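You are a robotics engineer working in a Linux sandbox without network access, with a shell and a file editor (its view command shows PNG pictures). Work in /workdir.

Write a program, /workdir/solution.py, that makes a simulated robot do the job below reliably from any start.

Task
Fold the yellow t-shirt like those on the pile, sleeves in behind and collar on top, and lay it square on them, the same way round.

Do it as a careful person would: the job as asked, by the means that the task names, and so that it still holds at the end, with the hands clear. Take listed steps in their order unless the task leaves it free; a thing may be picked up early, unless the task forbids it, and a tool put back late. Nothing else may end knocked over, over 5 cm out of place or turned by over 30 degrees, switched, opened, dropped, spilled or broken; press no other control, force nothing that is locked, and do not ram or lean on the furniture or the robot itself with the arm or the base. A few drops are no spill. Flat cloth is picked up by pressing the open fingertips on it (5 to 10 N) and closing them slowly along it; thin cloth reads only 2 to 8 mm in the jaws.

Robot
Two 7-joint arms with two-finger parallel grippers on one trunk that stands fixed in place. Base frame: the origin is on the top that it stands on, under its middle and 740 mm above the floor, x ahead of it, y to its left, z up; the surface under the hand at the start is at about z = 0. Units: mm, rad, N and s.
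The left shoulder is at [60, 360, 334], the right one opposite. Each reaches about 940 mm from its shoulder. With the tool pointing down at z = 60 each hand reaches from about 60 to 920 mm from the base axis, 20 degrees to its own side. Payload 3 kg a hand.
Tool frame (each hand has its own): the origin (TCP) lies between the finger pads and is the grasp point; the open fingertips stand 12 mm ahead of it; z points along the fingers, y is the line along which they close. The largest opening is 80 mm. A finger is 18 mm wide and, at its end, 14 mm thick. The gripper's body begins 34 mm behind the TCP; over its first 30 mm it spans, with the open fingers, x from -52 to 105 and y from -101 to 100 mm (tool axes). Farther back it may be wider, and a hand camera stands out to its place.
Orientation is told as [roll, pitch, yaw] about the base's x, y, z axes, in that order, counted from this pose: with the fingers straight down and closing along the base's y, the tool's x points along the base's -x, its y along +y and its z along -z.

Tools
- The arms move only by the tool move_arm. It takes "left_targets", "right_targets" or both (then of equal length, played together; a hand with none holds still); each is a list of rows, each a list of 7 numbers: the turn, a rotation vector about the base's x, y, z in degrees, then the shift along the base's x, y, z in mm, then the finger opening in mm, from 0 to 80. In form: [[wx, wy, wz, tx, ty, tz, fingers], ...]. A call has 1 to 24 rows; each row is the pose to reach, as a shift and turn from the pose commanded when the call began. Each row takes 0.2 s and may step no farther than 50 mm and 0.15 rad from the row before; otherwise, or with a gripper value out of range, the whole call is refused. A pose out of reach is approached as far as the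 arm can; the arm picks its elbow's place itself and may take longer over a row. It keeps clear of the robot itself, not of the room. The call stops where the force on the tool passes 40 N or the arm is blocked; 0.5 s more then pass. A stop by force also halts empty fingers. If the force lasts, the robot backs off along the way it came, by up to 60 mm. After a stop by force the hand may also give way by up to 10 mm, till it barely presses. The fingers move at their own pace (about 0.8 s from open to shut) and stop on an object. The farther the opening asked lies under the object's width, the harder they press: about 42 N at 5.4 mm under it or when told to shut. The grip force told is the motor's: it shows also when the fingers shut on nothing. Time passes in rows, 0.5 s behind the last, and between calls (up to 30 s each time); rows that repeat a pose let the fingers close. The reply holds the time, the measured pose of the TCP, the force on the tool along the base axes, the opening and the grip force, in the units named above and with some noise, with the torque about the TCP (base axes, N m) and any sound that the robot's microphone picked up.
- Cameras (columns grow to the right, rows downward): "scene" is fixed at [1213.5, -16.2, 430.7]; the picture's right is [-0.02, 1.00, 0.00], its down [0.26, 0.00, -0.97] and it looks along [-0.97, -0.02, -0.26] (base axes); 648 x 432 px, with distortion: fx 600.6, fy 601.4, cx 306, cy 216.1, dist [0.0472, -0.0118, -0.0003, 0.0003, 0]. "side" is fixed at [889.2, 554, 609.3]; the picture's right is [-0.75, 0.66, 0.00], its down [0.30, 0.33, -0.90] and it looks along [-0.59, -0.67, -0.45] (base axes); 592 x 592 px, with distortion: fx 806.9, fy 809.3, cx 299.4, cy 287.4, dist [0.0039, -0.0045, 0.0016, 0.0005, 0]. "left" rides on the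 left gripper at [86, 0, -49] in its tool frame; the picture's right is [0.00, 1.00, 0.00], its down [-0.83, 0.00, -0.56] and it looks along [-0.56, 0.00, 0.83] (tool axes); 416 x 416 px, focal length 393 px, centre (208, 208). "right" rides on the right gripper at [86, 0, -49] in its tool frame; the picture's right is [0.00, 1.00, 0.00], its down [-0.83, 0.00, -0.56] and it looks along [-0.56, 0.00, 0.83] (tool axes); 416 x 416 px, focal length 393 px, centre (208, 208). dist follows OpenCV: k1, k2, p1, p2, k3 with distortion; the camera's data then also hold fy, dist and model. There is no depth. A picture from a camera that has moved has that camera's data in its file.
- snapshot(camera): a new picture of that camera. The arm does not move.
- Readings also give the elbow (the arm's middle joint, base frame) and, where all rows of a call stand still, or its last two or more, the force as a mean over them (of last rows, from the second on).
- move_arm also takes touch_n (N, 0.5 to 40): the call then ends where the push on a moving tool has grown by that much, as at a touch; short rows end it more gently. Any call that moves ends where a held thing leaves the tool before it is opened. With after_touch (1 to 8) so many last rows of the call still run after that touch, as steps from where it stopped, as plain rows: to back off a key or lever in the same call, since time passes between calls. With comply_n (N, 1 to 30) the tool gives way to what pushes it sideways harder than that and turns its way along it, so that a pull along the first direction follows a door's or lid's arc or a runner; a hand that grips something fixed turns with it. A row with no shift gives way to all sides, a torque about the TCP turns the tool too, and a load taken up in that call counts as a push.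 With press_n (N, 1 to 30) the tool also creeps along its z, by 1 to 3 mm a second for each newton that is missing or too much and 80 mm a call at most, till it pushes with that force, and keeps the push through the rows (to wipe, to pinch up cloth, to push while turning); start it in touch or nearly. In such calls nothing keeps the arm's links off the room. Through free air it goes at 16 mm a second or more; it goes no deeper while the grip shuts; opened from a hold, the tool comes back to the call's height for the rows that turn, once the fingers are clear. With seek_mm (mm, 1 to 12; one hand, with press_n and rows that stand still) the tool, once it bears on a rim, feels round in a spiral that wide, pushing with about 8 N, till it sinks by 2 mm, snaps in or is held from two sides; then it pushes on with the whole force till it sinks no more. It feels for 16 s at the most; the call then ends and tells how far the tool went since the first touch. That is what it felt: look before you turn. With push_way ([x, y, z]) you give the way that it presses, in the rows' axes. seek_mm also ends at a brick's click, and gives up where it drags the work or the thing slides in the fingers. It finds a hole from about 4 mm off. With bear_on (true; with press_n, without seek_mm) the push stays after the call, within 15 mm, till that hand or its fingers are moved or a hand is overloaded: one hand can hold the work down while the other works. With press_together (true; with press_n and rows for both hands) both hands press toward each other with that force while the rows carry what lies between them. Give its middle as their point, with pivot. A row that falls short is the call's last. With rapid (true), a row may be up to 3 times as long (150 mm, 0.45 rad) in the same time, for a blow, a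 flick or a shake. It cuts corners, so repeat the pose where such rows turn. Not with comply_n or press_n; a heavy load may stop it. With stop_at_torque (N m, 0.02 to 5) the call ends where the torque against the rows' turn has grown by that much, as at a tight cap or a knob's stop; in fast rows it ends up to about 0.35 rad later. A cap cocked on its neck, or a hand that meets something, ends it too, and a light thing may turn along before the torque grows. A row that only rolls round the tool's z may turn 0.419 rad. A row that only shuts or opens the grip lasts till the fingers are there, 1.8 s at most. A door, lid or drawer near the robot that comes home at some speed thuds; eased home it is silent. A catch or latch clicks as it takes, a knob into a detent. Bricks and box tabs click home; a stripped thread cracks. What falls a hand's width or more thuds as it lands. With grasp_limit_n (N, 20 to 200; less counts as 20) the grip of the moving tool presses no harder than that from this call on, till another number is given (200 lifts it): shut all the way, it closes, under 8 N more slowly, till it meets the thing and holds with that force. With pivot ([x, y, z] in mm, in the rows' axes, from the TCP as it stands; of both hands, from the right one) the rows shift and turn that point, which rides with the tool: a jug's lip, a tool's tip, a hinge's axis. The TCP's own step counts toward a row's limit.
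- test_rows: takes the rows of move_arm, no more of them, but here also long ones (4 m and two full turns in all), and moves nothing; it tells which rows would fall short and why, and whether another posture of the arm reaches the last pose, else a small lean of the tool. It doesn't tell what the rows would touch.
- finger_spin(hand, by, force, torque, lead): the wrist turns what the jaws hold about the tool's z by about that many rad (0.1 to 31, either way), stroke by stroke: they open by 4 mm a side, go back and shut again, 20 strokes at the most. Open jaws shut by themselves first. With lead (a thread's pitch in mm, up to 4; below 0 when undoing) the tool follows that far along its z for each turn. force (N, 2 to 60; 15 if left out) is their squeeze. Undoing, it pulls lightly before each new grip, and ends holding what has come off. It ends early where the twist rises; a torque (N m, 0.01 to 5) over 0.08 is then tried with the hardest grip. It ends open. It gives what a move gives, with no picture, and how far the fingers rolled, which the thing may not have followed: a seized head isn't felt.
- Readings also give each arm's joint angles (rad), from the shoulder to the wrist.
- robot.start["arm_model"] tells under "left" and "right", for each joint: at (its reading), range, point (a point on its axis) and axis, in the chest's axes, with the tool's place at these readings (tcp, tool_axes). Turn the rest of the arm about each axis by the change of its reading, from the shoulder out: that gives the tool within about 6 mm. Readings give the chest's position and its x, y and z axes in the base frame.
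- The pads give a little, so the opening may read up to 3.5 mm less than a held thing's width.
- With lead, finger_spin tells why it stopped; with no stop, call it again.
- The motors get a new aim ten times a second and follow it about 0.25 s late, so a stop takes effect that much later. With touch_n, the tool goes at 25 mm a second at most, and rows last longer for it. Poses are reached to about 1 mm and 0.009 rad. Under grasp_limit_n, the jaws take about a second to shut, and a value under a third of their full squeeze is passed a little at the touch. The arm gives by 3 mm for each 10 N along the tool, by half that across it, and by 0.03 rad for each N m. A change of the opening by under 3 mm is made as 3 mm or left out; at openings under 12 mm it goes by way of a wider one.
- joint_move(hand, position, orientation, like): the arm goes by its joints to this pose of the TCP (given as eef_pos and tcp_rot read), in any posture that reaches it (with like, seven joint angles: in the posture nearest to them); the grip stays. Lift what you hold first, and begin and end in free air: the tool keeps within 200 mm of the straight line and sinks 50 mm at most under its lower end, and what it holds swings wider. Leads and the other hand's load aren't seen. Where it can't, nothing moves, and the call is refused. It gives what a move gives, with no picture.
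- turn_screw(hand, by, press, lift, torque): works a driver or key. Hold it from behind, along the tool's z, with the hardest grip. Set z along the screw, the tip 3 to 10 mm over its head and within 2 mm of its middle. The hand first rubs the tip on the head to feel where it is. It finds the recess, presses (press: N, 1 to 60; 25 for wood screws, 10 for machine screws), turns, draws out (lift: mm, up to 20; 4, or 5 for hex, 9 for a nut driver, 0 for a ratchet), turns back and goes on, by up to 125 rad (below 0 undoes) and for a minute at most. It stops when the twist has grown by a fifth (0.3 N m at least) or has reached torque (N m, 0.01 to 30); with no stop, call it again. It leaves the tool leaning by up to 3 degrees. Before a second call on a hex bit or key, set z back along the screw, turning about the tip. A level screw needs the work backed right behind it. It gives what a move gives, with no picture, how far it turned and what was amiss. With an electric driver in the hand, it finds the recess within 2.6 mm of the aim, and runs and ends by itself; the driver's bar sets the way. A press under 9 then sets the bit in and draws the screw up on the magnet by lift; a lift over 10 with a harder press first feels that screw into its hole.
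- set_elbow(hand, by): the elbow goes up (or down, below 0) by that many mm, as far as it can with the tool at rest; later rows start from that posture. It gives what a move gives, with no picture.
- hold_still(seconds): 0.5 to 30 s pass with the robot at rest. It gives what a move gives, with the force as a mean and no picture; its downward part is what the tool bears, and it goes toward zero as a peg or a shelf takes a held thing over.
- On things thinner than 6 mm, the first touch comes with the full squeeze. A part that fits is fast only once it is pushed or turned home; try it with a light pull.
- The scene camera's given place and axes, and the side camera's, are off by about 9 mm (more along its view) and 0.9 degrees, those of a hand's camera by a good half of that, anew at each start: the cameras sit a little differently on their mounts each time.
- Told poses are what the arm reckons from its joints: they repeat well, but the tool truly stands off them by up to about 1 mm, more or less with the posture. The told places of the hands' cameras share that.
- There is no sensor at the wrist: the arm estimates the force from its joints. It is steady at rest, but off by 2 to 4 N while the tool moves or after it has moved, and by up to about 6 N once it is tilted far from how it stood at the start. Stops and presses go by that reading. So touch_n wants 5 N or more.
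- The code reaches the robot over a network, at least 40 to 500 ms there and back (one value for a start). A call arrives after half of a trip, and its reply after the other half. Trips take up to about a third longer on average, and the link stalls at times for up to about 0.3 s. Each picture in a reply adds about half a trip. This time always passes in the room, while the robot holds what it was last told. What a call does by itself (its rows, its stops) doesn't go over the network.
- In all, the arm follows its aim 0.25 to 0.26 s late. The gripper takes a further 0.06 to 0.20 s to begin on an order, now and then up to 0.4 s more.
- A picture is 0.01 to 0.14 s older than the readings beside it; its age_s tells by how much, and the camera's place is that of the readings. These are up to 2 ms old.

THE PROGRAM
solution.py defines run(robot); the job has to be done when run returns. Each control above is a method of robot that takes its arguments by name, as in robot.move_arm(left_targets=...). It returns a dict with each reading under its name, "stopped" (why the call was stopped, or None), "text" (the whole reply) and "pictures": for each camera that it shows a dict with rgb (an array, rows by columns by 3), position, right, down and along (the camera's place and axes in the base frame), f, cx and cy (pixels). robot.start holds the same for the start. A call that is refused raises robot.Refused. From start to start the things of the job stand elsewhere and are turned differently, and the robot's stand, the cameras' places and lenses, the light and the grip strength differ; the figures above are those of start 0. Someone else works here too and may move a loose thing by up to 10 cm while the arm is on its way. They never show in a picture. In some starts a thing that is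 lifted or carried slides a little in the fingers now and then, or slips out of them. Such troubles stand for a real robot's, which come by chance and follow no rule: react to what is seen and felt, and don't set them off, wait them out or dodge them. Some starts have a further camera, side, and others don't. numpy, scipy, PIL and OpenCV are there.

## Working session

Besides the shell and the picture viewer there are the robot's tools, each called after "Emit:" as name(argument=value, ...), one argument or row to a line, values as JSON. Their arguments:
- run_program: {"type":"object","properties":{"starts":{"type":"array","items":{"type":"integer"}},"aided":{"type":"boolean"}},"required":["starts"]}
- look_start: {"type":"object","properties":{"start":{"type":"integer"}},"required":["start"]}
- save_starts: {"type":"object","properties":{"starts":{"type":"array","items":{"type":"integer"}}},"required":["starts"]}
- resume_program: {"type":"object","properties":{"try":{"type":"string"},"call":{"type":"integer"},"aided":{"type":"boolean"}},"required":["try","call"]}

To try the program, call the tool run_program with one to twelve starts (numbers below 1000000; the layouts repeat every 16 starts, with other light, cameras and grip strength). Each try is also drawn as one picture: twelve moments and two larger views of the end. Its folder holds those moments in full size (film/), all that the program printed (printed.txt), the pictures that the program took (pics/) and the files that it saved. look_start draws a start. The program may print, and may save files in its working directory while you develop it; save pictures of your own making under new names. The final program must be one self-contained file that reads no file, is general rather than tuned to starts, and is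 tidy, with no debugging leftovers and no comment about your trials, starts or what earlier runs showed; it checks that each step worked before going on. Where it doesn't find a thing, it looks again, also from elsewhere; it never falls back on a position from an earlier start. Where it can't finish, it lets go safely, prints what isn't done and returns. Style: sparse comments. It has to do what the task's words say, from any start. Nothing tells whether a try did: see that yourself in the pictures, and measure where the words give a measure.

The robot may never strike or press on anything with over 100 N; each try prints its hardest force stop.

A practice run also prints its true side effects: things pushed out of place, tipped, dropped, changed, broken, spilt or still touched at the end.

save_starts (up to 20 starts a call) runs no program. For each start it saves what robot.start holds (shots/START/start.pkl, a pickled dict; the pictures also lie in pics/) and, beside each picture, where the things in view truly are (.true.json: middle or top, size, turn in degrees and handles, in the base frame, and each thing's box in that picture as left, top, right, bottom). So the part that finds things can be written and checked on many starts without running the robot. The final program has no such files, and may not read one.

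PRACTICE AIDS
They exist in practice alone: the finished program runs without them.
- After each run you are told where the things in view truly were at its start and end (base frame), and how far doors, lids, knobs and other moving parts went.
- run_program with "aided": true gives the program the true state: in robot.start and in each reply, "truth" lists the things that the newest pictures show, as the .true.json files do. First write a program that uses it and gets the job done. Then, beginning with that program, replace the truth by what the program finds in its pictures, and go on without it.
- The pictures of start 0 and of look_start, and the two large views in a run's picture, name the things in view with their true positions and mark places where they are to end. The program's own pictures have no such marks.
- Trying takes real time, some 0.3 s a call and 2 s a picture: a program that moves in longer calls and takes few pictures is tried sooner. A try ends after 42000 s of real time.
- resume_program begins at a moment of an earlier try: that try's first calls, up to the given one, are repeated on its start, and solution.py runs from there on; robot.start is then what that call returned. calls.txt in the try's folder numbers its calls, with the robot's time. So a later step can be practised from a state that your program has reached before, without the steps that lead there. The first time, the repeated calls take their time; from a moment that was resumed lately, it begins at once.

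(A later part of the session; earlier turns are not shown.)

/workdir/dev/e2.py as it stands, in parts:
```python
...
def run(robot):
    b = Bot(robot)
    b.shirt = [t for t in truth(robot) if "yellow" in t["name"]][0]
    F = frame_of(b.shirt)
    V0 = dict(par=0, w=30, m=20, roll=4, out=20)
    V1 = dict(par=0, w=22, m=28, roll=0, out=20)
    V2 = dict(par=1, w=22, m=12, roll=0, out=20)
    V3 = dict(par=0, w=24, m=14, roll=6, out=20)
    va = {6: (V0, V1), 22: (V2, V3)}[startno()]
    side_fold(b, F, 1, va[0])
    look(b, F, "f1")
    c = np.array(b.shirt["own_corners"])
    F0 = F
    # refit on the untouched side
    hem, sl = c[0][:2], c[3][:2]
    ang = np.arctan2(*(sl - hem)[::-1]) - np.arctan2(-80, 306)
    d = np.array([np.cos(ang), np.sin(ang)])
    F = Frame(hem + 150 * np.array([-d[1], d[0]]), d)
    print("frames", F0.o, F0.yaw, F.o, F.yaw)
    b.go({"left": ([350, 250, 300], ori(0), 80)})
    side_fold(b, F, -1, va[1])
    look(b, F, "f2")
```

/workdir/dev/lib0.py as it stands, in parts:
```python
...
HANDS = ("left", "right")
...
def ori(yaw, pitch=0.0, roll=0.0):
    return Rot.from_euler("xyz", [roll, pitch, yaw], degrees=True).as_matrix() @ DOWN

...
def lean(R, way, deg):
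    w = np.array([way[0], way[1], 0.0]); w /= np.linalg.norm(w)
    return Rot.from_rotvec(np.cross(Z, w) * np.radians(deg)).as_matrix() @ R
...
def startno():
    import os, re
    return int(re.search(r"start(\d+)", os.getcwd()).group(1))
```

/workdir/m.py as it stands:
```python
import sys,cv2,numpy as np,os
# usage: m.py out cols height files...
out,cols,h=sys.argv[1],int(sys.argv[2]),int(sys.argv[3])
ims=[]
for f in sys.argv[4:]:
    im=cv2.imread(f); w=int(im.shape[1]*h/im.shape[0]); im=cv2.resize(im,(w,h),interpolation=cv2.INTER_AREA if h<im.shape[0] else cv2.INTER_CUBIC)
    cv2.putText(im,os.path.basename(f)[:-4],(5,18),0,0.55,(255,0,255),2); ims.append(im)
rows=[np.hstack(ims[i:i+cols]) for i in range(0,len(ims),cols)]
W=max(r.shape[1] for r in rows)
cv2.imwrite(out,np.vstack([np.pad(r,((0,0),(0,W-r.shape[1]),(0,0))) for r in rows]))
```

```bash
cd /workdir; ls -la --time-style=full-iso runs/004_start6/{solution.py,printed.txt} runs/004_start22/{solution.py,printed.txt}; python3 m.py view/a.png 4 416 runs/004_start6/s0{1_left,2_right}.png runs/004_start22/s0{1_left,2_right}.png
```

```text
-rw-r--r-- 1 agent agent 2059 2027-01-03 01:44:51.311015336 +0000 runs/004_start22/printed.txt
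-rw-r--r-- 1 agent agent 7573 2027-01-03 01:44:09.741659425 +0000 runs/004_start22/solution.py
-rw-r--r-- 1 agent agent 2021 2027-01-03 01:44:42.651014971 +0000 runs/004_start6/printed.txt
-rw-r--r-- 1 agent agent 7573 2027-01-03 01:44:10.299106204 +0000 runs/004_start6/solution.py
```

View /workdir/view/a.png

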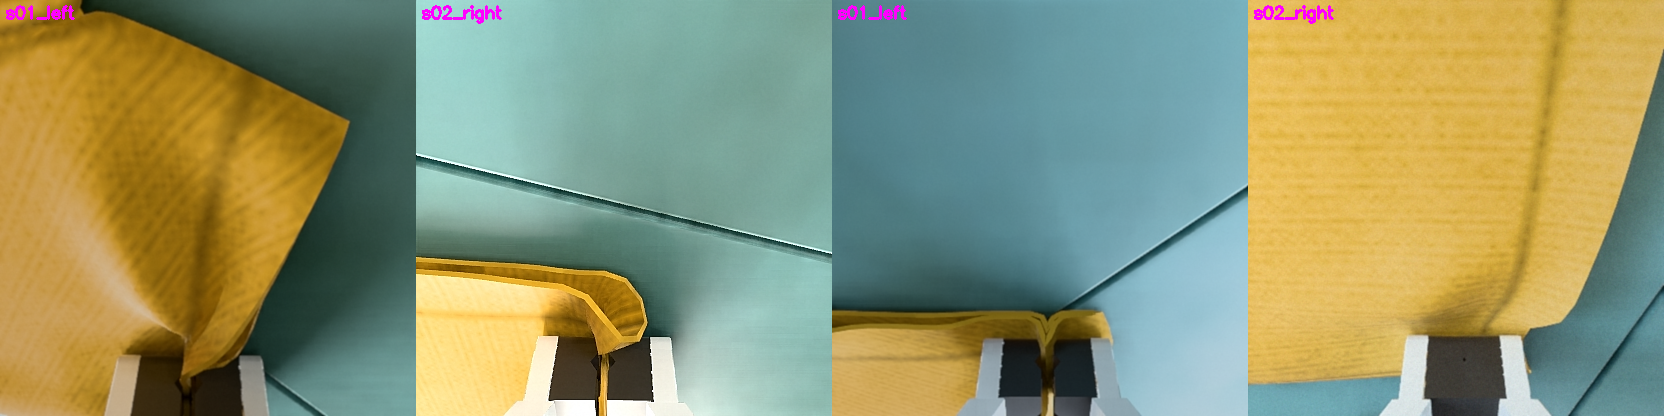

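```bash
cd /workdir; sed -i '/^        s.last = r$/d' dev/lib0.py; python3 - <<'E'
s=open('dev/e2.py').read()
s=s.replace('''    V2 = dict(par=1, w=22, m=12, roll=0, out=20)''','''    V2 = dict(par=1, w=34, m=14, roll=0, out=25)''')
s=s.replace('''va = {6: (V0, V1), 22: (V2, V3)}[startno()]''','''va = {6: (V0, V0), 22: (V2, V2), 38: (V1, V1), 54: (V3, V3)}[startno()]''')
open('dev/e2.py','w').write(s)
E
cat dev/lib0.py dev/e2.py > solution.py
```

```text
(no output)
```

Emit:
run_program(
  starts=[6,22,38,54],
  aided=true,
)

```text
start 6: the program ran to its end; ended at 44 s after 27 calls; force stops 0; side effects: none; picture: runs/005_start6/film.png
truly, at the start (base frame, mm): yellow t-shirt middle [431.0, 19.0, 2.0], its own corners (two of the hem, then the upper outer ends) [[265.0, -174.0, 2.0], [197.0, 119.0, 3.0], [477.0, 266.0, 3.0], [581.0, -182.0, 3.0]], the middle of its top edge [606.0, 60.0, 2.0], 100% lying open; folded t-shirt middle [391.0, -389.0, 30.0], turned -77.0 degrees; folded t-shirt middle [395.0, -379.0, 10.0], turned -79.0 degrees
truly, at the end (base frame, mm): yellow t-shirt middle [425.0, 18.0, 8.0], its own corners (two of the hem, then the upper outer ends) [[242.0, -61.0, 19.0], [225.0, 3.0, 18.0], [538.0, -4.0, 5.0], [521.0, 88.0, 12.0]], the middle of its top edge [600.0, 59.0, 2.0], 52% lying open; folded t-shirt middle [391.0, -389.0, 30.0], turned -77.0 degrees; folded t-shirt middle [395.0, -379.0, 10.0], turned -79.0 degrees
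5] [  4.  -0. -19.] F [-0.5, -1.1, -0.8] op 30.0 0.0 q [-1.   0.8  1.4  2.3 -0.9  0.9  1.3]
     l [287.6, -157.1, 171.6] [ 4. -0. 13.] F [0.3, 1.5, -0.6] op 30.2 0.0 q [ 0.6  0.4  0.6  2.1 -0.3  0.8  1.6]
play 4 rows 3s {} err {'r': 1, 'l': 1} t=28.7
     r [549.7, -175.3, 19.0] [  4.   0. -19.] F [0.3, 0.2, 1.3] op 30.0 0.0 q [-0.7  0.9  1.   2.2 -1.3  0.7  1.5]
     l [287.3, -158.2, 20.3] [ 4.  0. 13.] F [0.2, -0.5, -0.5] op 30.2 0.1 q [ 0.8  0.7  0.4  2.1 -0.5  0.6  1.7]
play 12 rows 20s {'press_n': 7} err {'r': 6, 'l': 6} t=32.0
     r [554.1, -160.7, 14.5] [  4.  -0. -19.] F [-0.8, -1.4, 6.6] op 2.8 11.6 q [-0.7  1.   0.9  2.2 -1.3  0.7  1.5]
     l [285.0, -145.4, 14.2] [ 4. -0. 13.] F [0.9, -0.9, 6.3] op 2.8 14.5 q [ 0.8  0.7  0.4  2.1 -0.5  0.5  1.7]
snap s08 right [[259.0, -148.0, 3.0], [225.0, 3.0, 18.0], [539.0, -3.0, 8.0], [578.0, -172.0, 5.0]] [601.0, 60.0, 2.0] 34.0 0.76
snap s09 left [[259.0, -148.0, 3.0], [225.0, 3.0, 18.0], [539.0, -3.0, 8.0], [578.0, -172.0, 5.0]] [601.0, 60.0, 2.0] 34.0 0.76
play 14 rows 31s {} err {'r': 3, 'l': 4} t=36.7
     r [497.6, 72.9, 28.4] [-20.   0.  45.] F [1.5, -1.9, -0.2] op 2.8 11.4 q [ 0.   1.1  1.   1.8 -1.4  1.2  0.9]
     l [264.5, -57.6, 28.1] [-20.   0.  13.] F [1.4, 0.9, -1.3] op 2.5 13.8 q [ 1.   0.5 -0.   2.6 -0.4 -0.3  1.7]
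snap s10 right [[244.0, -68.0, 11.0], [225.0, 3.0, 18.0], [538.0, -4.0, 5.0], [520.0, 88.0, 17.0]] [600.0, 59.0, 2.0] 46.0 0.52
snap s11 left [[244.0, -68.0, 11.0], [225.0, 3.0, 18.0], [538.0, -4.0, 5.0], [520.0, 88.0, 17.0]] [600.0, 59.0, 2.0] 46.0 0.52
snap s12 side [[244.0, -68.0, 11.0], [225.0, 3.0, 18.0], [538.0, -4.0, 5.0], [520.0, 88.0, 17.0]] [600.0, 59.0, 2.0] 46.0 0.52
play 7 rows 12s {} err {'r': 0, 'l': 1} t=41.5
     r [477.1, 95.3, 171.6] [-20.  -0.  45.] F [-0.1, 0.8, -0.6] op 29.8 0.1 q [-0.1  0.9  1.2  1.8 -1.2  1.3  0.8]
     l [257.3, -30.6, 171.4] [-20.  -0.  13.] F [-1.6, 0.1, 0.0] op 30.5 0.1 q [-0.9  0.2  1.8  2.8 -0.6  0.1  1.7]
play 12 rows 1s {} err {'l': 358, 'r': 475} t=43.0
     l [262.4, -28.8, 178.1] [-19.   1.  12.] F [0.8, 1.7, 0.3] op 80.0 0.0 q [-0.9  0.3  1.8  2.8 -0.7  0.2  1.7]
     r [470.8, 54.4, 182.2] [-18.  -1.  41.] F [1.0, 0.2, -0.9] op 80.0 0.1 q [-0.2  0.8  1.3  2.  -1.2  1.3  0.8]
snap f2 left [[242.0, -61.0, 19.0], [225.0, 3.0, 18.0], [538.0, -4.0, 5.0], [521.0, 88.0, 12.0]] [600.0, 59.0, 2.0] 46.0 0.52
snap f2 side [[242.0, -61.0, 19.0], [225.0, 3.0, 18.0], [538.0, -4.0, 5.0], [521.0, 88.0, 12.0]] [600.0, 59.0, 2.0] 46.0 0.52

start 22: the program ran to its end; ended at 49 s after 27 calls; force stops 0; side effects: none; picture: runs/005_start22/film.png
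truly, at the start (base frame, mm): yellow t-shirt middle [431.0, 19.0, 2.0], its own corners (two of the hem, then the upper outer ends) [[265.0, -174.0, 2.0], [197.0, 119.0, 3.0], [477.0, 266.0, 3.0], [581.0, -182.0, 3.0]], the middle of its top edge [606.0, 60.0, 2.0], 100% lying open; folded t-shirt middle [391.0, -388.0, 30.0], turned -77.0 degrees; folded t-shirt middle [395.0, -379.0, 10.0], turned -79.0 degrees
truly, at the end (base frame, mm): yellow t-shirt middle [414.0, 18.0, 11.0], its own corners (two of the hem, then the upper outer ends) [[250.0, -73.0, 20.0], [237.0, 30.0, 19.0], [508.0, 25.0, 9.0], [503.0, 88.0, 15.0]], the middle of its top edge [587.0, 60.0, 2.0], 35% lying open; folded t-shirt middle [391.0, -388.0, 30.0], turned -77.0 degrees; folded t-shirt middle [395.0, -379.0, 10.0], turned -79.0 degrees
 [1.1, -3.2, 0.4] op 34.3 0.1 q [-0.8  0.6  1.2  2.2 -0.8  0.9 -0.4]
     l [290.0, -144.2, 171.9] [  0.   0. -74.] F [-0.1, -1.0, -0.9] op 34.2 0.1 q [ 0.8  0.3  0.4  2.2 -0.2  0.7 -0. ]
play 4 rows 2s {} err {'r': 1, 'l': 1} t=29.3
     r [558.0, -145.7, 19.5] [ 0.  0. 75.] F [-0.4, -2.7, -1.9] op 34.3 0.0 q [-0.5  0.9  0.8  2.1 -1.1  0.7 -0.2]
     l [290.2, -145.0, 20.5] [  0.   0. -74.] F [0.2, 0.1, 0.7] op 34.2 0.0 q [ 0.9  0.6  0.2  2.1 -0.3  0.4  0.1]
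play 13 rows 71s {'press_n': 7} err {'r': 5, 'l': 5} t=37.6
     r [558.6, -146.2, 14.8] [ 0. -0. 75.] F [-2.1, -4.05, 6.71] op 4.1 10.1 q [-0.5  0.9  0.8  2.1 -1.1  0.7 -0.2]
     l [290.0, -145.2, 14.7] [  0.  -0. -74.] F [0.28, -0.66, 6.86] op 4.1 6.0 q [ 0.9  0.6  0.2  2.2 -0.3  0.4  0.1]
snap s08 right [[282.0, -161.0, 1.0], [239.0, 28.0, 19.0], [537.0, -15.0, 18.0], [565.0, -152.0, 1.0]] [586.0, 67.0, 2.0] 36.0 0.64
snap s09 left [[282.0, -161.0, 1.0], [239.0, 28.0, 19.0], [537.0, -15.0, 18.0], [565.0, -152.0, 1.0]] [586.0, 67.0, 2.0] 36.0 0.64
play 14 rows 31s {} err {'r': 4, 'l': 2} t=41.8
     r [484.9, 91.7, 27.1] [ -0.  25. 138.] F [-1.4, -3.3, -0.7] op 3.8 9.0 q [ 0.2  1.   0.8  1.8 -1.3  1.2 -0.7]
     l [262.9, -51.3, 28.7] [ -0. -25. -74.] F [0.3, 0.4, 0.3] op 4.1 5.7 q [ 1.1  0.5 -0.1  2.7 -0.3 -0.5  0.1]
snap s10 right [[263.0, -74.0, 16.0], [237.0, 30.0, 19.0], [508.0, 25.0, 9.0], [498.0, 88.0, 12.0]] [587.0, 60.0, 2.0] 36.0 0.35
snap s11 left [[263.0, -74.0, 16.0], [237.0, 30.0, 19.0], [508.0, 25.0, 9.0], [498.0, 88.0, 12.0]] [587.0, 60.0, 2.0] 36.0 0.35
snap s12 side [[263.0, -74.0, 16.0], [237.0, 30.0, 19.0], [508.0, 25.0, 9.0], [498.0, 88.0, 12.0]] [587.0, 60.0, 2.0] 36.0 0.35
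play 7 rows 33s {} err {'r': 1, 'l': 3} t=47.0
     r [464.0, 111.7, 170.8] [ -0.  25. 138.] F [0.5, -4.3, -0.8] op 29.8 0.1 q [ 0.   0.8  1.1  1.8 -1.2  1.4 -0.8]
     l [254.1, -24.3, 167.7] [  0. -25. -74.] F [0.8, 0.9, -1.7] op 30.1 0.1 q [-1.1  0.1  2.3  2.9  0.4 -0.1 -0.5]
play 19 rows 1s {} err {'l': 370, 'r': 523} t=48.4
     l [254.2, -24.5, 167.7] [  0. -25. -74.] F [0.8, 0.9, -1.8] op 79.9 0.1 q [-1.1  0.1  2.2  2.9  0.4 -0.1 -0.5]
     r [463.5, 103.5, 173.0] [ -1.  25. 136.] F [0.8, -2.6, -1.8] op 79.9 0.1 q [ 0.   0.8  1.1  1.8 -1.2  1.4 -0.7]
snap f2 left [[250.0, -73.0, 20.0], [237.0, 30.0, 19.0], [508.0, 25.0, 9.0], [503.0, 88.0, 15.0]] [587.0, 60.0, 2.0] 35.0 0.35
snap f2 side [[250.0, -73.0, 20.0], [237.0, 30.0, 19.0], [508.0, 25.0, 9.0], [503.0, 88.0, 15.0]] [587.0, 60.0, 2.0] 35.0 0.35

start 38: the program crashed; ended at 13 s after 10 calls; force stops 0; side effects: beach tee is still touched; picture: runs/005_start38/film.png
truly, at the start (base frame, mm): yellow t-shirt middle [431.0, 19.0, 2.0], its own corners (two of the hem, then the upper outer ends) [[265.0, -174.0, 2.0], [197.0, 119.0, 3.0], [477.0, 266.0, 3.0], [581.0, -182.0, 3.0]], the middle of its top edge [606.0, 60.0, 2.0], 100% lying open; folded t-shirt middle [391.0, -389.0, 30.0], turned -77.0 degrees; folded t-shirt middle [395.0, -379.0, 10.0], turned -79.0 degrees
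truly, at the end (base frame, mm): yellow t-shirt middle [424.0, 21.0, 4.0], its own corners (two of the hem, then the upper outer ends) [[257.0, -165.0, 2.0], [213.0, 81.0, 37.0], [462.0, 260.0, 1.0], [574.0, -178.0, 2.0]], the middle of its top edge [599.0, 65.0, 2.0], 100% lying open
lay 4 rows 3s {} err {'l': 0, 'r': 1} t=6.2
     l [462.8, 243.0, 19.9] [ 0.  0. 45.] F [0.5, -1.4, -0.5] op 21.8 0.0 q [ 0.2  0.4  0.   2.6 -0.   0.1  1.1]
     r [227.3, 108.9, 20.4] [ 0.  0. 13.] F [0.6, -0.2, 0.6] op 21.8 0.2 q [ 0.7  0.6  0.4  2.3 -0.6  0.4  1.4]
play 10 rows 20s {'press_n': 7} err {'l': 5, 'r': 6} t=8.9
     l [469.0, 236.3, 15.2] [-0. -0. 45.] F [-0.2, -1.4, 3.3] op 2.0 7.0 q [ 0.3  0.4  0.   2.6 -0.   0.1  1.1]
     r [229.3, 101.5, 14.4] [ 0. -0. 13.] F [-0.6, 2.2, 7.5] op 2.7 9.3 q [ 0.8  0.6  0.4  2.3 -0.6  0.3  1.4]
snap s01 left [[257.0, -165.0, 2.0], [208.0, 105.0, 9.0], [484.0, 255.0, 2.0], [573.0, -179.0, 3.0]] [602.0, 63.0, 2.0] 15.0 1.0
snap s02 right [[257.0, -165.0, 2.0], [208.0, 105.0, 9.0], [485.0, 255.0, 3.0], [573.0, -179.0, 3.0]] [602.0, 63.0, 2.0] 15.0 1.0
play 14 rows 16s {} err {'l': 161, 'r': 45} t=11.4 stopped in row 7 (left hand): the held thing left the tool; the commanded pose is now the measured one
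     l [489.1, 149.6, 112.4] [ 9.  0. 17.] F [0.7, -1.0, -0.3] op 0.0 0.1 q [ 0.4  0.2  0.1  2.4 -0.2  0.6  1. ]
     r [236.8, 71.5, 47.2] [ 8.  0. 13.] F [-0.6, -0.1, -0.7] op 2.7 9.3 q [ 0.6  0.4  0.5  2.5 -0.6  0.2  1.3]
snap s03 left [[257.0, -165.0, 2.0], [213.0, 81.0, 37.0], [462.0, 260.0, 1.0], [574.0, -178.0, 2.0]] [599.0, 65.0, 2.0] 47.0 1.0
snap s04 right [[257.0, -165.0, 2.0], [213.0, 81.0, 37.0], [462.0, 260.0, 1.0], [574.0, -178.0, 2.0]] [599.0, 65.0, 2.0] 47.0 1.0
snap s05 side [[257.0, -165.0, 2.0], [213.0, 81.0, 37.0], [462.0, 260.0, 1.0], [574.0, -178.0, 2.0]] [599.0, 65.0, 2.0] 47.0 1.0
Traceback (most recent call last):
  File "solution.py", line 154, in run
    side_fold(b, F, 1, va[0])
    ~~~~~~~~~^^^^^^^^^^^^^^^^
  File "solution.py", line 139, in side_fold
    b.play(out)
    ~~~~~~^^^^^
  File "solution.py", line 29, in play
    s.last = s.r.move_arm(**{h + "_targets": s.rows(h, v[i:i + 24]) for h, v in paths.items()}, **kw)
             ~~~~~~~~~~~~^^^^^^^^^^^^^^^^^^^^^^^^^^^^^^^^^^^^^^^^^^^^^^^^^^^^^^^^^^^^^^^^^^^^^^^^^^^^
Refused: row 1 steps farther than a row can; nothing moved

start 54: the program ran to its end; ended at 40 s after 27 calls; force stops 0; side effects: none; picture: runs/005_start54/film.png
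truly, at the start (base frame, mm): yellow t-shirt middle [431.0, 19.0, 2.0], its own corners (two of the hem, then the upper outer ends) [[265.0, -174.0, 2.0], [197.0, 119.0, 3.0], [477.0, 266.0, 3.0], [581.0, -182.0, 3.0]], the middle of its top edge [606.0, 60.0, 2.0], 100% lying open; folded t-shirt middle [391.0, -388.0, 30.0], turned -77.0 degrees; folded t-shirt middle [395.0, -379.0, 10.0], turned -79.0 degrees
truly, at the end (base frame, mm): yellow t-shirt middle [427.0, 20.0, 7.0], its own corners (two of the hem, then the upper outer ends) [[246.0, -99.0, 7.0], [229.0, 117.0, 4.0], [521.0, -15.0, 12.0], [498.0, 97.0, 19.0]], the middle of its top edge [605.0, 58.0, 2.0], 58% lying open; folded t-shirt middle [391.0, -388.0, 30.0], turned -77.0 degrees; folded t-shirt middle [395.0, -379.0, 10.0], turned -79.0 degrees
.] F [-0.6, -0.2, 1.0] op 24.2 0.1 q [-1.   0.8  1.4  2.3 -1.   0.9  1.3]
     l [290.6, -166.1, 172.2] [ 6. -0. 13.] F [0.6, 0.8, -0.2] op 24.2 0.0 q [ 0.8  0.4  0.4  2.  -0.2  0.9  1.5]
play 4 rows 2s {} err {'r': 1, 'l': 1} t=26.7
     r [552.0, -182.0, 20.2] [  6.   0. -19.] F [0.0, 0.5, 1.7] op 24.2 0.0 q [-0.8  1.   1.   2.2 -1.3  0.7  1.4]
     l [292.2, -165.9, 19.8] [ 6.  0. 13.] F [0.4, 0.1, 0.0] op 24.2 0.1 q [ 0.8  0.7  0.3  2.  -0.4  0.6  1.6]
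play 10 rows 21s {'press_n': 7} err {'r': 5, 'l': 7} t=29.4
     r [555.4, -172.8, 15.0] [  6.  -0. -19.] F [-0.9, -2.1, 8.1] op 2.2 38.0 q [-0.7  1.   0.9  2.2 -1.3  0.7  1.5]
     l [289.0, -156.6, 13.2] [ 6.  0. 13.] F [0.0, -2.3, 5.8] op 0.0 29.5 q [ 0.8  0.7  0.3  2.  -0.4  0.6  1.6]
snap s08 right [[268.0, -170.0, 2.0], [229.0, 118.0, 4.0], [521.0, -13.0, 17.0], [581.0, -178.0, 6.0]] [605.0, 59.0, 2.0] 25.0 0.82
snap s09 left [[268.0, -170.0, 2.0], [229.0, 118.0, 4.0], [521.0, -13.0, 17.0], [581.0, -178.0, 6.0]] [605.0, 59.0, 2.0] 25.0 0.82
play 14 rows 30s {} err {'r': 3, 'l': 4} t=33.8
     r [496.0, 73.3, 28.4] [-20.   0.  44.] F [0.5, 0.2, 0.4] op 2.4 37.9 q [ 0.   1.1  1.   1.8 -1.4  1.2  0.9]
     l [265.7, -56.6, 28.2] [-20.  -0.  13.] F [-1.0, -0.2, 0.4] op 0.0 29.8 q [ 1.   0.5 -0.   2.6 -0.5 -0.3  1.7]
snap s10 right [[246.0, -99.0, 7.0], [229.0, 117.0, 4.0], [521.0, -15.0, 12.0], [507.0, 93.0, 17.0]] [605.0, 58.0, 2.0] 36.0 0.58
snap s11 left [[246.0, -99.0, 7.0], [229.0, 117.0, 4.0], [521.0, -15.0, 12.0], [507.0, 93.0, 17.0]] [605.0, 58.0, 2.0] 36.0 0.58
snap s12 side [[246.0, -99.0, 7.0], [229.0, 117.0, 4.0], [521.0, -15.0, 12.0], [507.0, 93.0, 17.0]] [605.0, 58.0, 2.0] 36.0 0.58
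play 7 rows 12s {} err {'r': 1, 'l': 1} t=37.8
     r [475.6, 93.8, 171.7] [-20.   0.  45.] F [-0.1, 0.9, -0.8] op 30.4 0.1 q [-0.1  0.9  1.2  1.8 -1.2  1.3  0.8]
     l [259.5, -29.7, 171.4] [-20.  -0.  13.] F [-0.8, 0.1, -0.8] op 29.9 0.1 q [-0.9  0.2  1.8  2.8 -0.7  0.1  1.8]
play 12 rows 1s {} err {'l': 363, 'r': 473} t=39.2
     l [261.2, -29.2, 174.4] [-20.   0.  13.] F [-0.2, -0.4, -0.4] op 80.1 0.1 q [-0.9  0.3  1.8  2.8 -0.7  0.1  1.8]
     r [469.4, 53.0, 182.3] [-19.  -1.  41.] F [-0.1, 0.9, -0.1] op 80.1 0.1 q [-0.2  0.8  1.3  2.  -1.1  1.3  0.8]
snap f2 left [[246.0, -99.0, 7.0], [229.0, 117.0, 4.0], [521.0, -15.0, 12.0], [498.0, 97.0, 19.0]] [605.0, 58.0, 2.0] 25.0 0.58
snap f2 side [[246.0, -99.0, 7.0], [229.0, 117.0, 4.0], [521.0, -15.0, 12.0], [498.0, 97.0, 19.0]] [605.0, 58.0, 2.0] 25.0 0.58
```

```bash
cd /workdir; ls -la --time-style=full-iso runs/005_start*/{solution.py,printed.txt} | awk '{print $7,$9}'; grep -v '^snap' runs/005_start6/printed.txt | cut -c1-220 | head -24;  python3 m.py view/a.png 4 450 runs/005_start6/{f1_left,s10_right,s11_left,s12_side}.png runs/005_start22/{f1_left,s10_right,s11_left,s12_side}.png runs/005_start54/{f1_left,s10_right,s11_left,s12_side}.png
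```

```text
01:50:32.713107767 runs/005_start22/printed.txt
01:45:57.071402213 runs/005_start22/solution.py
01:46:56.435020614 runs/005_start38/printed.txt
01:45:57.493439025 runs/005_start38/solution.py
01:48:46.472821018 runs/005_start54/printed.txt
01:45:57.897174224 runs/005_start54/solution.py
01:49:04.886597459 runs/005_start6/printed.txt
01:45:57.759169025 runs/005_start6/solution.py
play 13 rows 2s {} err {'l': 1, 'r': 0} t=3.6
     l [452.8, 252.0, 171.9] [-4.  0. 45.] F [0.1, -0.9, 0.2] op 30.0 0.1 q [ 0.2 -0.1  0.1  2.7  0.1  0.5  1. ]
     r [224.9, 121.1, 171.6] [-4.  0. 13.] F [0.2, -0.1, 0.9] op 30.0 0.1 q [ 0.5  0.2  0.7  2.3 -0.3  0.8  1.2]
play 4 rows 2s {} err {'l': 1, 'r': 0} t=5.3
     l [454.3, 251.2, 20.1] [-4.  0. 45.] F [-0.6, 1.4, -1.0] op 30.0 0.1 q [0.2 0.4 0.1 2.7 0.1 0.  0.9]
     r [225.0, 121.0, 19.7] [-4.  0. 13.] F [-0.4, -0.6, 0.6] op 30.0 0.2 q [ 0.7  0.6  0.4  2.2 -0.6  0.5  1.5]
play 12 rows 21s {'press_n': 7} err {'l': 6, 'r': 5} t=8.5
     l [463.1, 242.2, 14.2] [-4. -0. 45.] F [0.4, 1.1, 5.3] op 2.8 13.3 q [0.2 0.4 0.1 2.6 0.1 0.  1. ]
     r [228.6, 108.8, 14.6] [-4. -1. 13.] F [0.5, 3.3, 5.8] op 2.2 11.9 q [ 0.7  0.6  0.4  2.3 -0.7  0.5  1.5]
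play 14 rows 32s {} err {'l': 2, 'r': 4} t=13.3
     l [515.9, 5.6, 29.5] [ 20.   0. -19.] F [-0.2, 0.6, -0.4] op 2.8 12.8 q [ 0.7  0.7  0.   2.  -0.5  0.7  0.8]
     r [248.1, 21.3, 27.3] [20.  0. 13.] F [-0.1, -1.3, 1.0] op 2.2 11.8 q [ 0.5  0.5  0.3  2.7 -0.7 -0.2  1.2]
play 7 rows 12s {} err {'l': 1, 'r': 1} t=17.3
     l [506.4, -21.7, 170.9] [ 20.  -0. -19.] F [1.7, 0.2, -0.3] op 29.8 0.1 q [ 0.7  0.4  0.1  1.9 -0.4  1.   0.7]
     r [254.7, -7.3, 171.1] [20.  0. 13.] F [-0.6, 0.6, -1.2] op 30.2 0.0 q [-0.9  0.6  1.7  2.8 -0.9  0.3  1.3]
play 10 rows 2s {} err {'l': 0, 'r': 1} t=20.3
     l [464.5, 26.6, 470.0] [ 0. 32. -0.] F [0.1, 2.1, -0.5] op 80.0 0.1 q [0.4 0.2 0.1 1.4 0.3 2.  0.6]
     r [399.5, -399.9, 300.9] [1. 0. 0.] F [-0.8, 0.3, 0.6] op 80.0 0.1 q [-2.1  1.2  2.1  2.7 -0.9  1.5  0.6]
frames [231.  -27.5] 13.134022306396322 [227.19331412 -21.85928702] 13.02510137510702
play 7 rows 1s {} err {'l': 0} t=23.9
     l [349.7, 250.2, 299.9] [-0.  0.  0.] F [2.7, -1.0, -0.4] op 80.0 0.1 q [ 0.3 -0.7  0.   2.8  0.   1.1  0.3]
play 10 rows 2s {} err {'r': 1, 'l': 1} t=26.9
     r [550.8, -174.6, 172.5] [  4.  -0. -19.] F [-0.5, -1.1, -0.8] op 30.0 0.0 q [-1.   0.8  1.4  2.3 -0.9  0.9  1.3]
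     l [287.6, -157.1, 171.6] [ 4. -0. 13.] F [0.3, 1.5, -0.6] op 30.2 0.0 q [ 0.6  0.4  0.6  2.1 -0.3  0.8  1.6]
```

View /workdir/view/a.png

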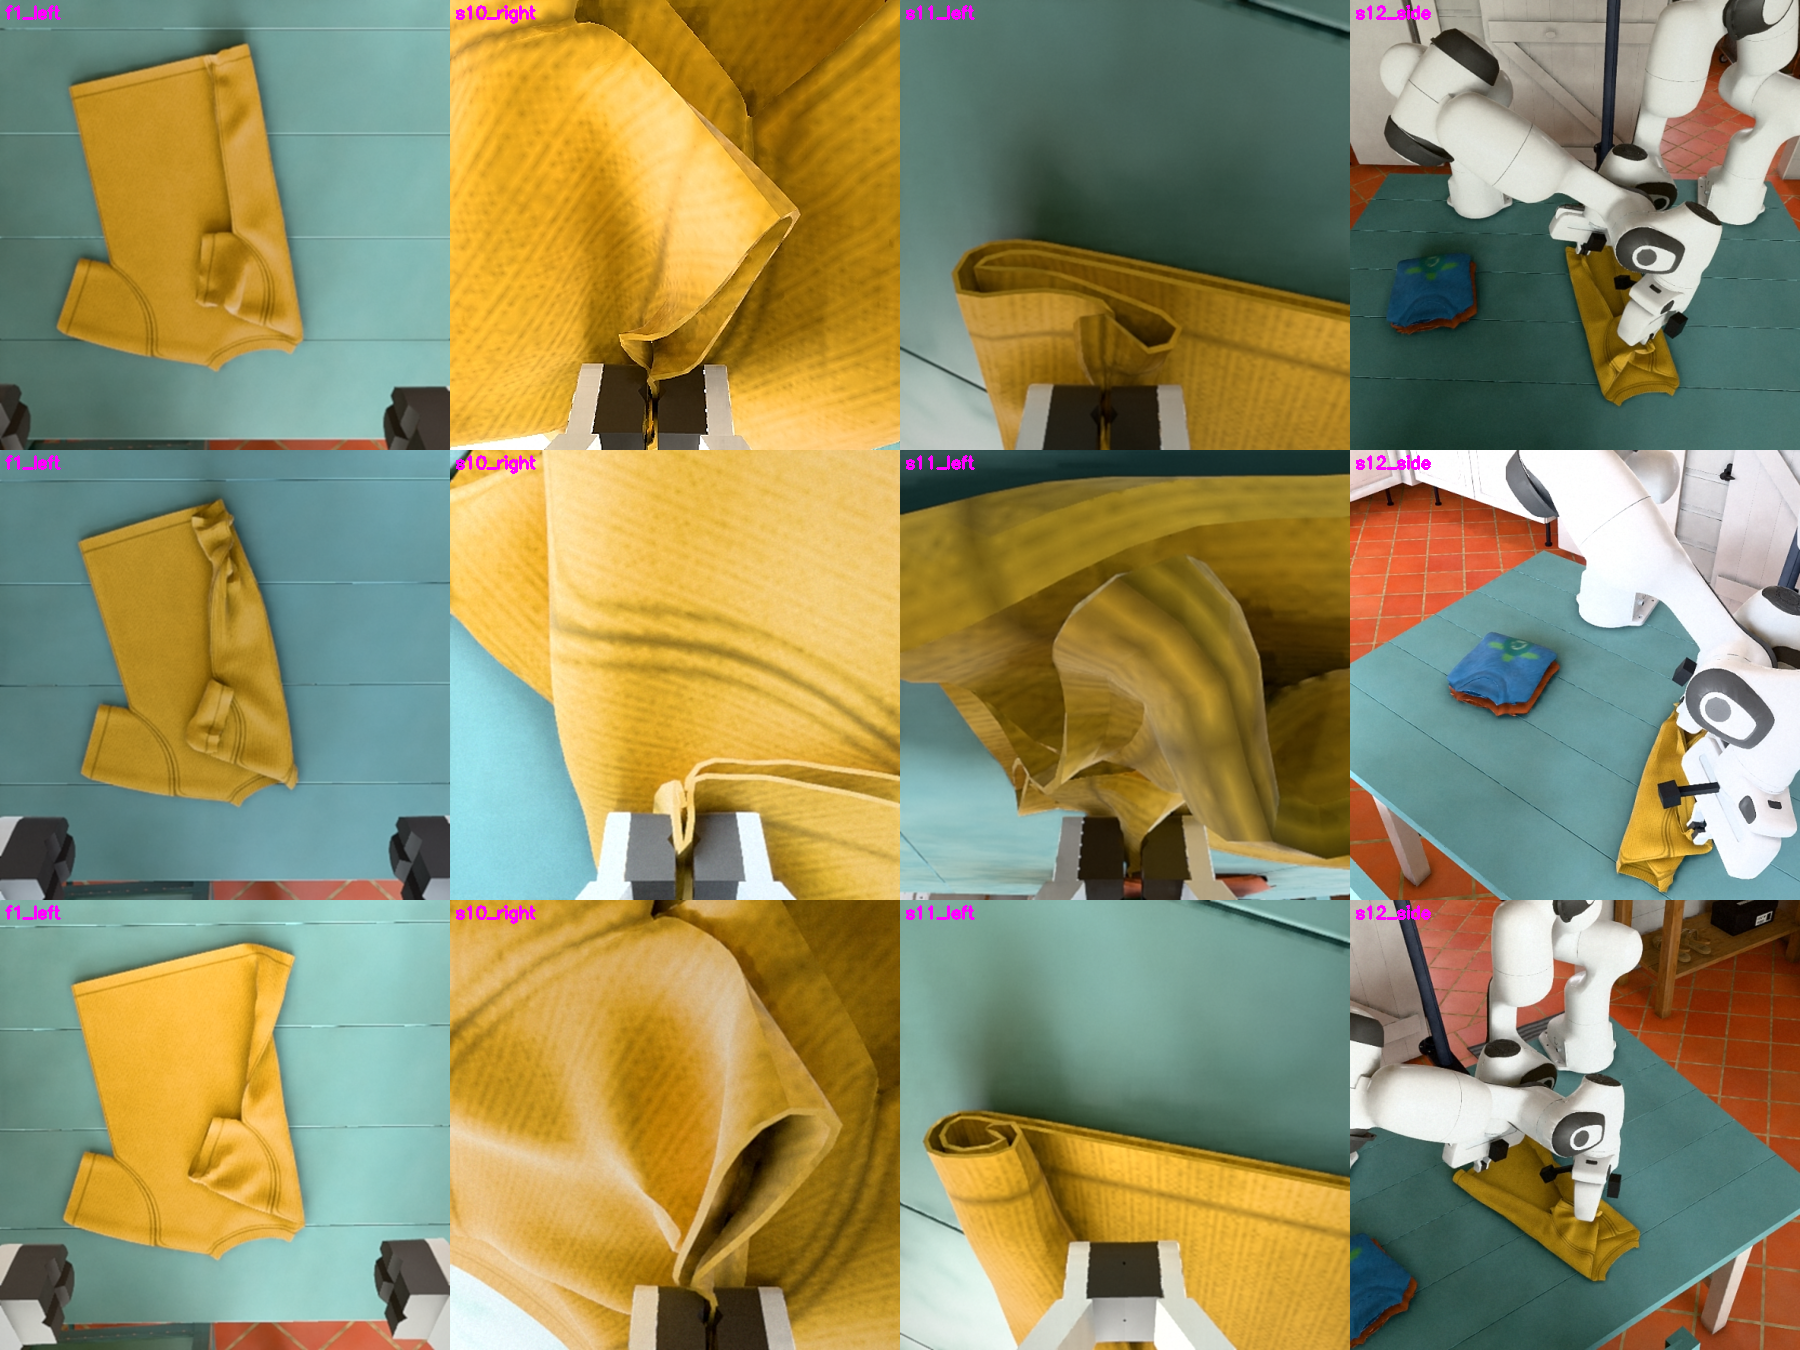

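```bash
cd /workdir; cat > dev/kin.py <<'E'

class Chain:
    def __init__(s, start, hand):
        m = start["arm_model"][hand]
        c, A = np.array(start["chest position"], float), np.array(start["chest axes"], float).T
        s.at, s.range = np.array(m["at"]), np.array(m["range"])
        s.point = np.array(m["point"]) @ A.T + c
        s.axis = np.array(m["axis"]) @ A.T
        s.axis /= np.linalg.norm(s.axis, axis=1)[:, None]
        s.tcp = A @ m["tcp"] + c
        s.tool = Rot.from_matrix(A @ np.array(m["tool_axes"]).T).as_matrix()
        s.K = np.array([np.cross(np.eye(3), a) for a in s.axis]); s.KK = s.K @ s.K
    def fk(s, q):
        d = np.asarray(q) - s.at
        Rs = np.eye(3) + np.sin(d)[:, None, None] * s.K + (1 - np.cos(d))[:, None, None] * s.KK
        R, t = np.eye(3), np.zeros(3)
        pts, axes = np.empty((7, 3)), np.empty((7, 3))
        for i in range(7):
            pts[i], axes[i] = R @ s.point[i] + t, R @ s.axis[i]
            R = R @ Rs[i]
            t = pts[i] - R @ s.point[i]
        return R @ s.tcp + t, R @ s.tool, pts, axes
    def ik(s, p, R, q, rest=None, iters=60):
        q = np.array(q, float)
        lo, hi = s.range[:, 0] + 0.03, s.range[:, 1] - 0.03
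        for k in range(iters):
            p1, R1, pts, axes = s.fk(q)
            e = np.r_[(p - p1) / 300, Rot.from_matrix(R @ R1.T).as_rotvec()]
            J = np.r_[np.cross(axes, p1 - pts).T / 300, axes.T]
            Ji = J.T @ np.linalg.inv(J @ J.T + 1e-3 * np.eye(6))
            dq = Ji @ e
            if rest is not None and k < iters - 15:
                dq += (np.eye(7) - Ji @ J) @ (-0.3 * q * rest)
            elif np.linalg.norm(e) < 1e-3: break
            q = np.clip(q + dq * min(1, 0.4 / (np.abs(dq).max() + 1e-9)), lo, hi)
        return q, np.linalg.norm(e) * 300
E
cat > dev/t1.py <<'E'
exec(open('dev/lib0.py').read()); exec(open('dev/kin.py').read())
d=pickle.load(open('shots/6/start.pkl','rb'))
ch={h:Chain(d,h) for h in HANDS}
print(ch['right'].fk([0.7,0.6,0.4,2.2,-0.6,0.5,1.5])[0])
rest=np.array([0,0,1,0,1,0,0.])
c=ch['right']
for z in (15,60,150,250,330):
  for ln in (-45,-25,0,25,45,70):
    s=''
    for r in range(120,900,40):
        p=np.array([60+r,-360,z]); R=lean(ori(0),(1,0),ln)
        q,e=c.ik(p,R,[0,0.3,0,2.2,0,0.6,0],rest,40)
        s+=' %4.1f'%q[5] if e<2 else '    .'
    print('z%3d lean%3d'%(z,ln),s)
print(' '*12,''.join('%5d'%r for r in range(120,900,40)))
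E
python3 dev/t1.py
```

```text
[277.37184696 119.4832099   21.74099461]
z 15 lean-45     .    .    .    .    .    .    .    .    .    .    .    .    .    .    . -0.5 -0.4 -0.2 -0.1  0.1
z 15 lean-25     .    .    .    .    .    .    .    .    . -0.5 -0.4 -0.3 -0.2 -0.1 -0.0  0.1  0.2  0.3  0.4    .
z 15 lean  0     .    .    .    . -0.2 -0.1  0.0  0.1  0.2  0.2  0.3  0.4  0.5  0.6  0.7  0.8  0.9  1.2    .    .
z 15 lean 25     .    .  0.4  0.5  0.5  0.6  0.7  0.7  0.8  0.9  1.0  1.1  1.1  1.3  1.4    .    .    .    .    .
z 15 lean 45   0.7  0.8  0.8  0.9  1.0  1.1  1.1  1.2  1.3  1.4  1.5  1.6  1.7    .    .    .    .    .    .    .
z 15 lean 70   1.1  1.2  1.3  1.4  1.5  1.6  1.6  1.7  1.8  2.0  2.2    .    .    .    .    .    .    .    .    .
z 60 lean-45     .    .    .    .    .    .    .    .    .    .    .    .    .    . -0.5 -0.4 -0.3 -0.2 -0.1  0.1
z 60 lean-25     .    .    .    .    .    .    . -0.5 -0.5 -0.4 -0.3 -0.2 -0.1 -0.1  0.0  0.1  0.2  0.3  0.5    .
z 60 lean  0     .    .    .    .    .  0.1  0.2  0.2  0.3  0.3  0.4  0.5  0.5  0.6  0.7  0.8  0.9  1.2    .    .
z 60 lean 25     .    .    .  0.6  0.7  0.7  0.8  0.8  0.9  1.0  1.0  1.1  1.2  1.3  1.5    .    .    .    .    .
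z 60 lean 45     .  0.9  1.0  1.0  1.1  1.1  1.2  1.3  1.4  1.4  1.5  1.6  1.8    .    .    .    .    .    .    .
z 60 lean 70   1.2  1.3  1.4  1.5  1.5  1.6  1.7  1.8  1.9  2.0  2.2    .    .    .    .    .    .    .    .    .
z150 lean-45     .    .    .    .    .    .    .    .    .    .    .    . -0.5 -0.4 -0.4 -0.3 -0.2 -0.1 -0.0  0.1
z150 lean-25     .    .    .    .    .    .    . -0.2 -0.2 -0.1 -0.1 -0.0  0.0  0.1  0.2  0.2  0.3  0.4  0.5  0.8
z150 lean  0     .    .    .    .    .  0.5  0.5  0.5  0.5  0.6  0.6  0.7  0.7  0.8  0.9  0.9  1.1  1.3    .    .
z150 lean 25     .    .    .  1.0  1.0  1.0  1.0  1.1  1.1  1.2  1.2  1.3  1.4  1.5  1.6    .    .    .    .    .
z150 lean 45     .  1.3  1.3  1.3  1.3  1.4  1.4  1.5  1.5  1.6  1.7  1.8  1.9    .    .    .    .    .    .    .
z150 lean 70   1.5  1.6  1.6  1.7  1.7  1.8  1.9  1.9  2.0  2.1  2.3    .    .    .    .    .    .    .    .    .
z250 lean-45     .    .    .    .    .    .    .    . -0.4 -0.4 -0.4 -0.3 -0.3 -0.2 -0.2 -0.1 -0.1  0.0  0.1  0.2
z250 lean-25     .    .    .    .    .    .    .  0.2  0.2  0.2  0.2  0.2  0.3  0.3  0.4  0.4  0.5  0.6  0.7  0.9
z250 lean  0     .    .    .    .  0.9  0.9  0.8  0.8  0.8  0.8  0.9  0.9  0.9  1.0  1.0  1.1  1.2    .    .    .
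z250 lean 25     .    .  1.4  1.4  1.3  1.3  1.3  1.3  1.3  1.4  1.4  1.5  1.6  1.6  1.8    .    .    .    .    .
z250 lean 45   1.7  1.7  1.6  1.6  1.6  1.6  1.6  1.7  1.7  1.8  1.9  2.0  2.1    .    .    .    .    .    .    .
z250 lean 70   1.9  1.9  1.9  1.9  2.0  2.0  2.0  2.1  2.2  2.3  2.4    .    .    .    .    .    .    .    .    .
z330 lean-45     .    .    .    .    .    .    .    . -0.1 -0.1 -0.1 -0.1 -0.1 -0.0 -0.0  0.0  0.1  0.2  0.3  0.4
z330 lean-25     .    .    .    .    .    .  0.6  0.5  0.5  0.5  0.4  0.5  0.5  0.5  0.5  0.6  0.7  0.7  0.9    .
z330 lean  0     .    .  1.4  1.3  1.2  1.1  1.1  1.1  1.0  1.0  1.1  1.1  1.1  1.2  1.2  1.3  1.5    .    .    .
z330 lean 25   1.9  1.8  1.7  1.6  1.6  1.5  1.5  1.5  1.5  1.6  1.6  1.7  1.7  1.8    .    .    .    .    .    .
z330 lean 45   2.0  1.9  1.9  1.8  1.8  1.8  1.8  1.9  1.9  2.0  2.0  2.1  2.3    .    .    .    .    .    .    .
z330 lean 70   2.1  2.1  2.1  2.1  2.1  2.2  2.2  2.3  2.3  2.4  2.6    .    .    .    .    .    .    .    .    .
               120  160  200  240  280  320  360  400  440  480  520  560  600  640  680  720  760  800  840  880
```

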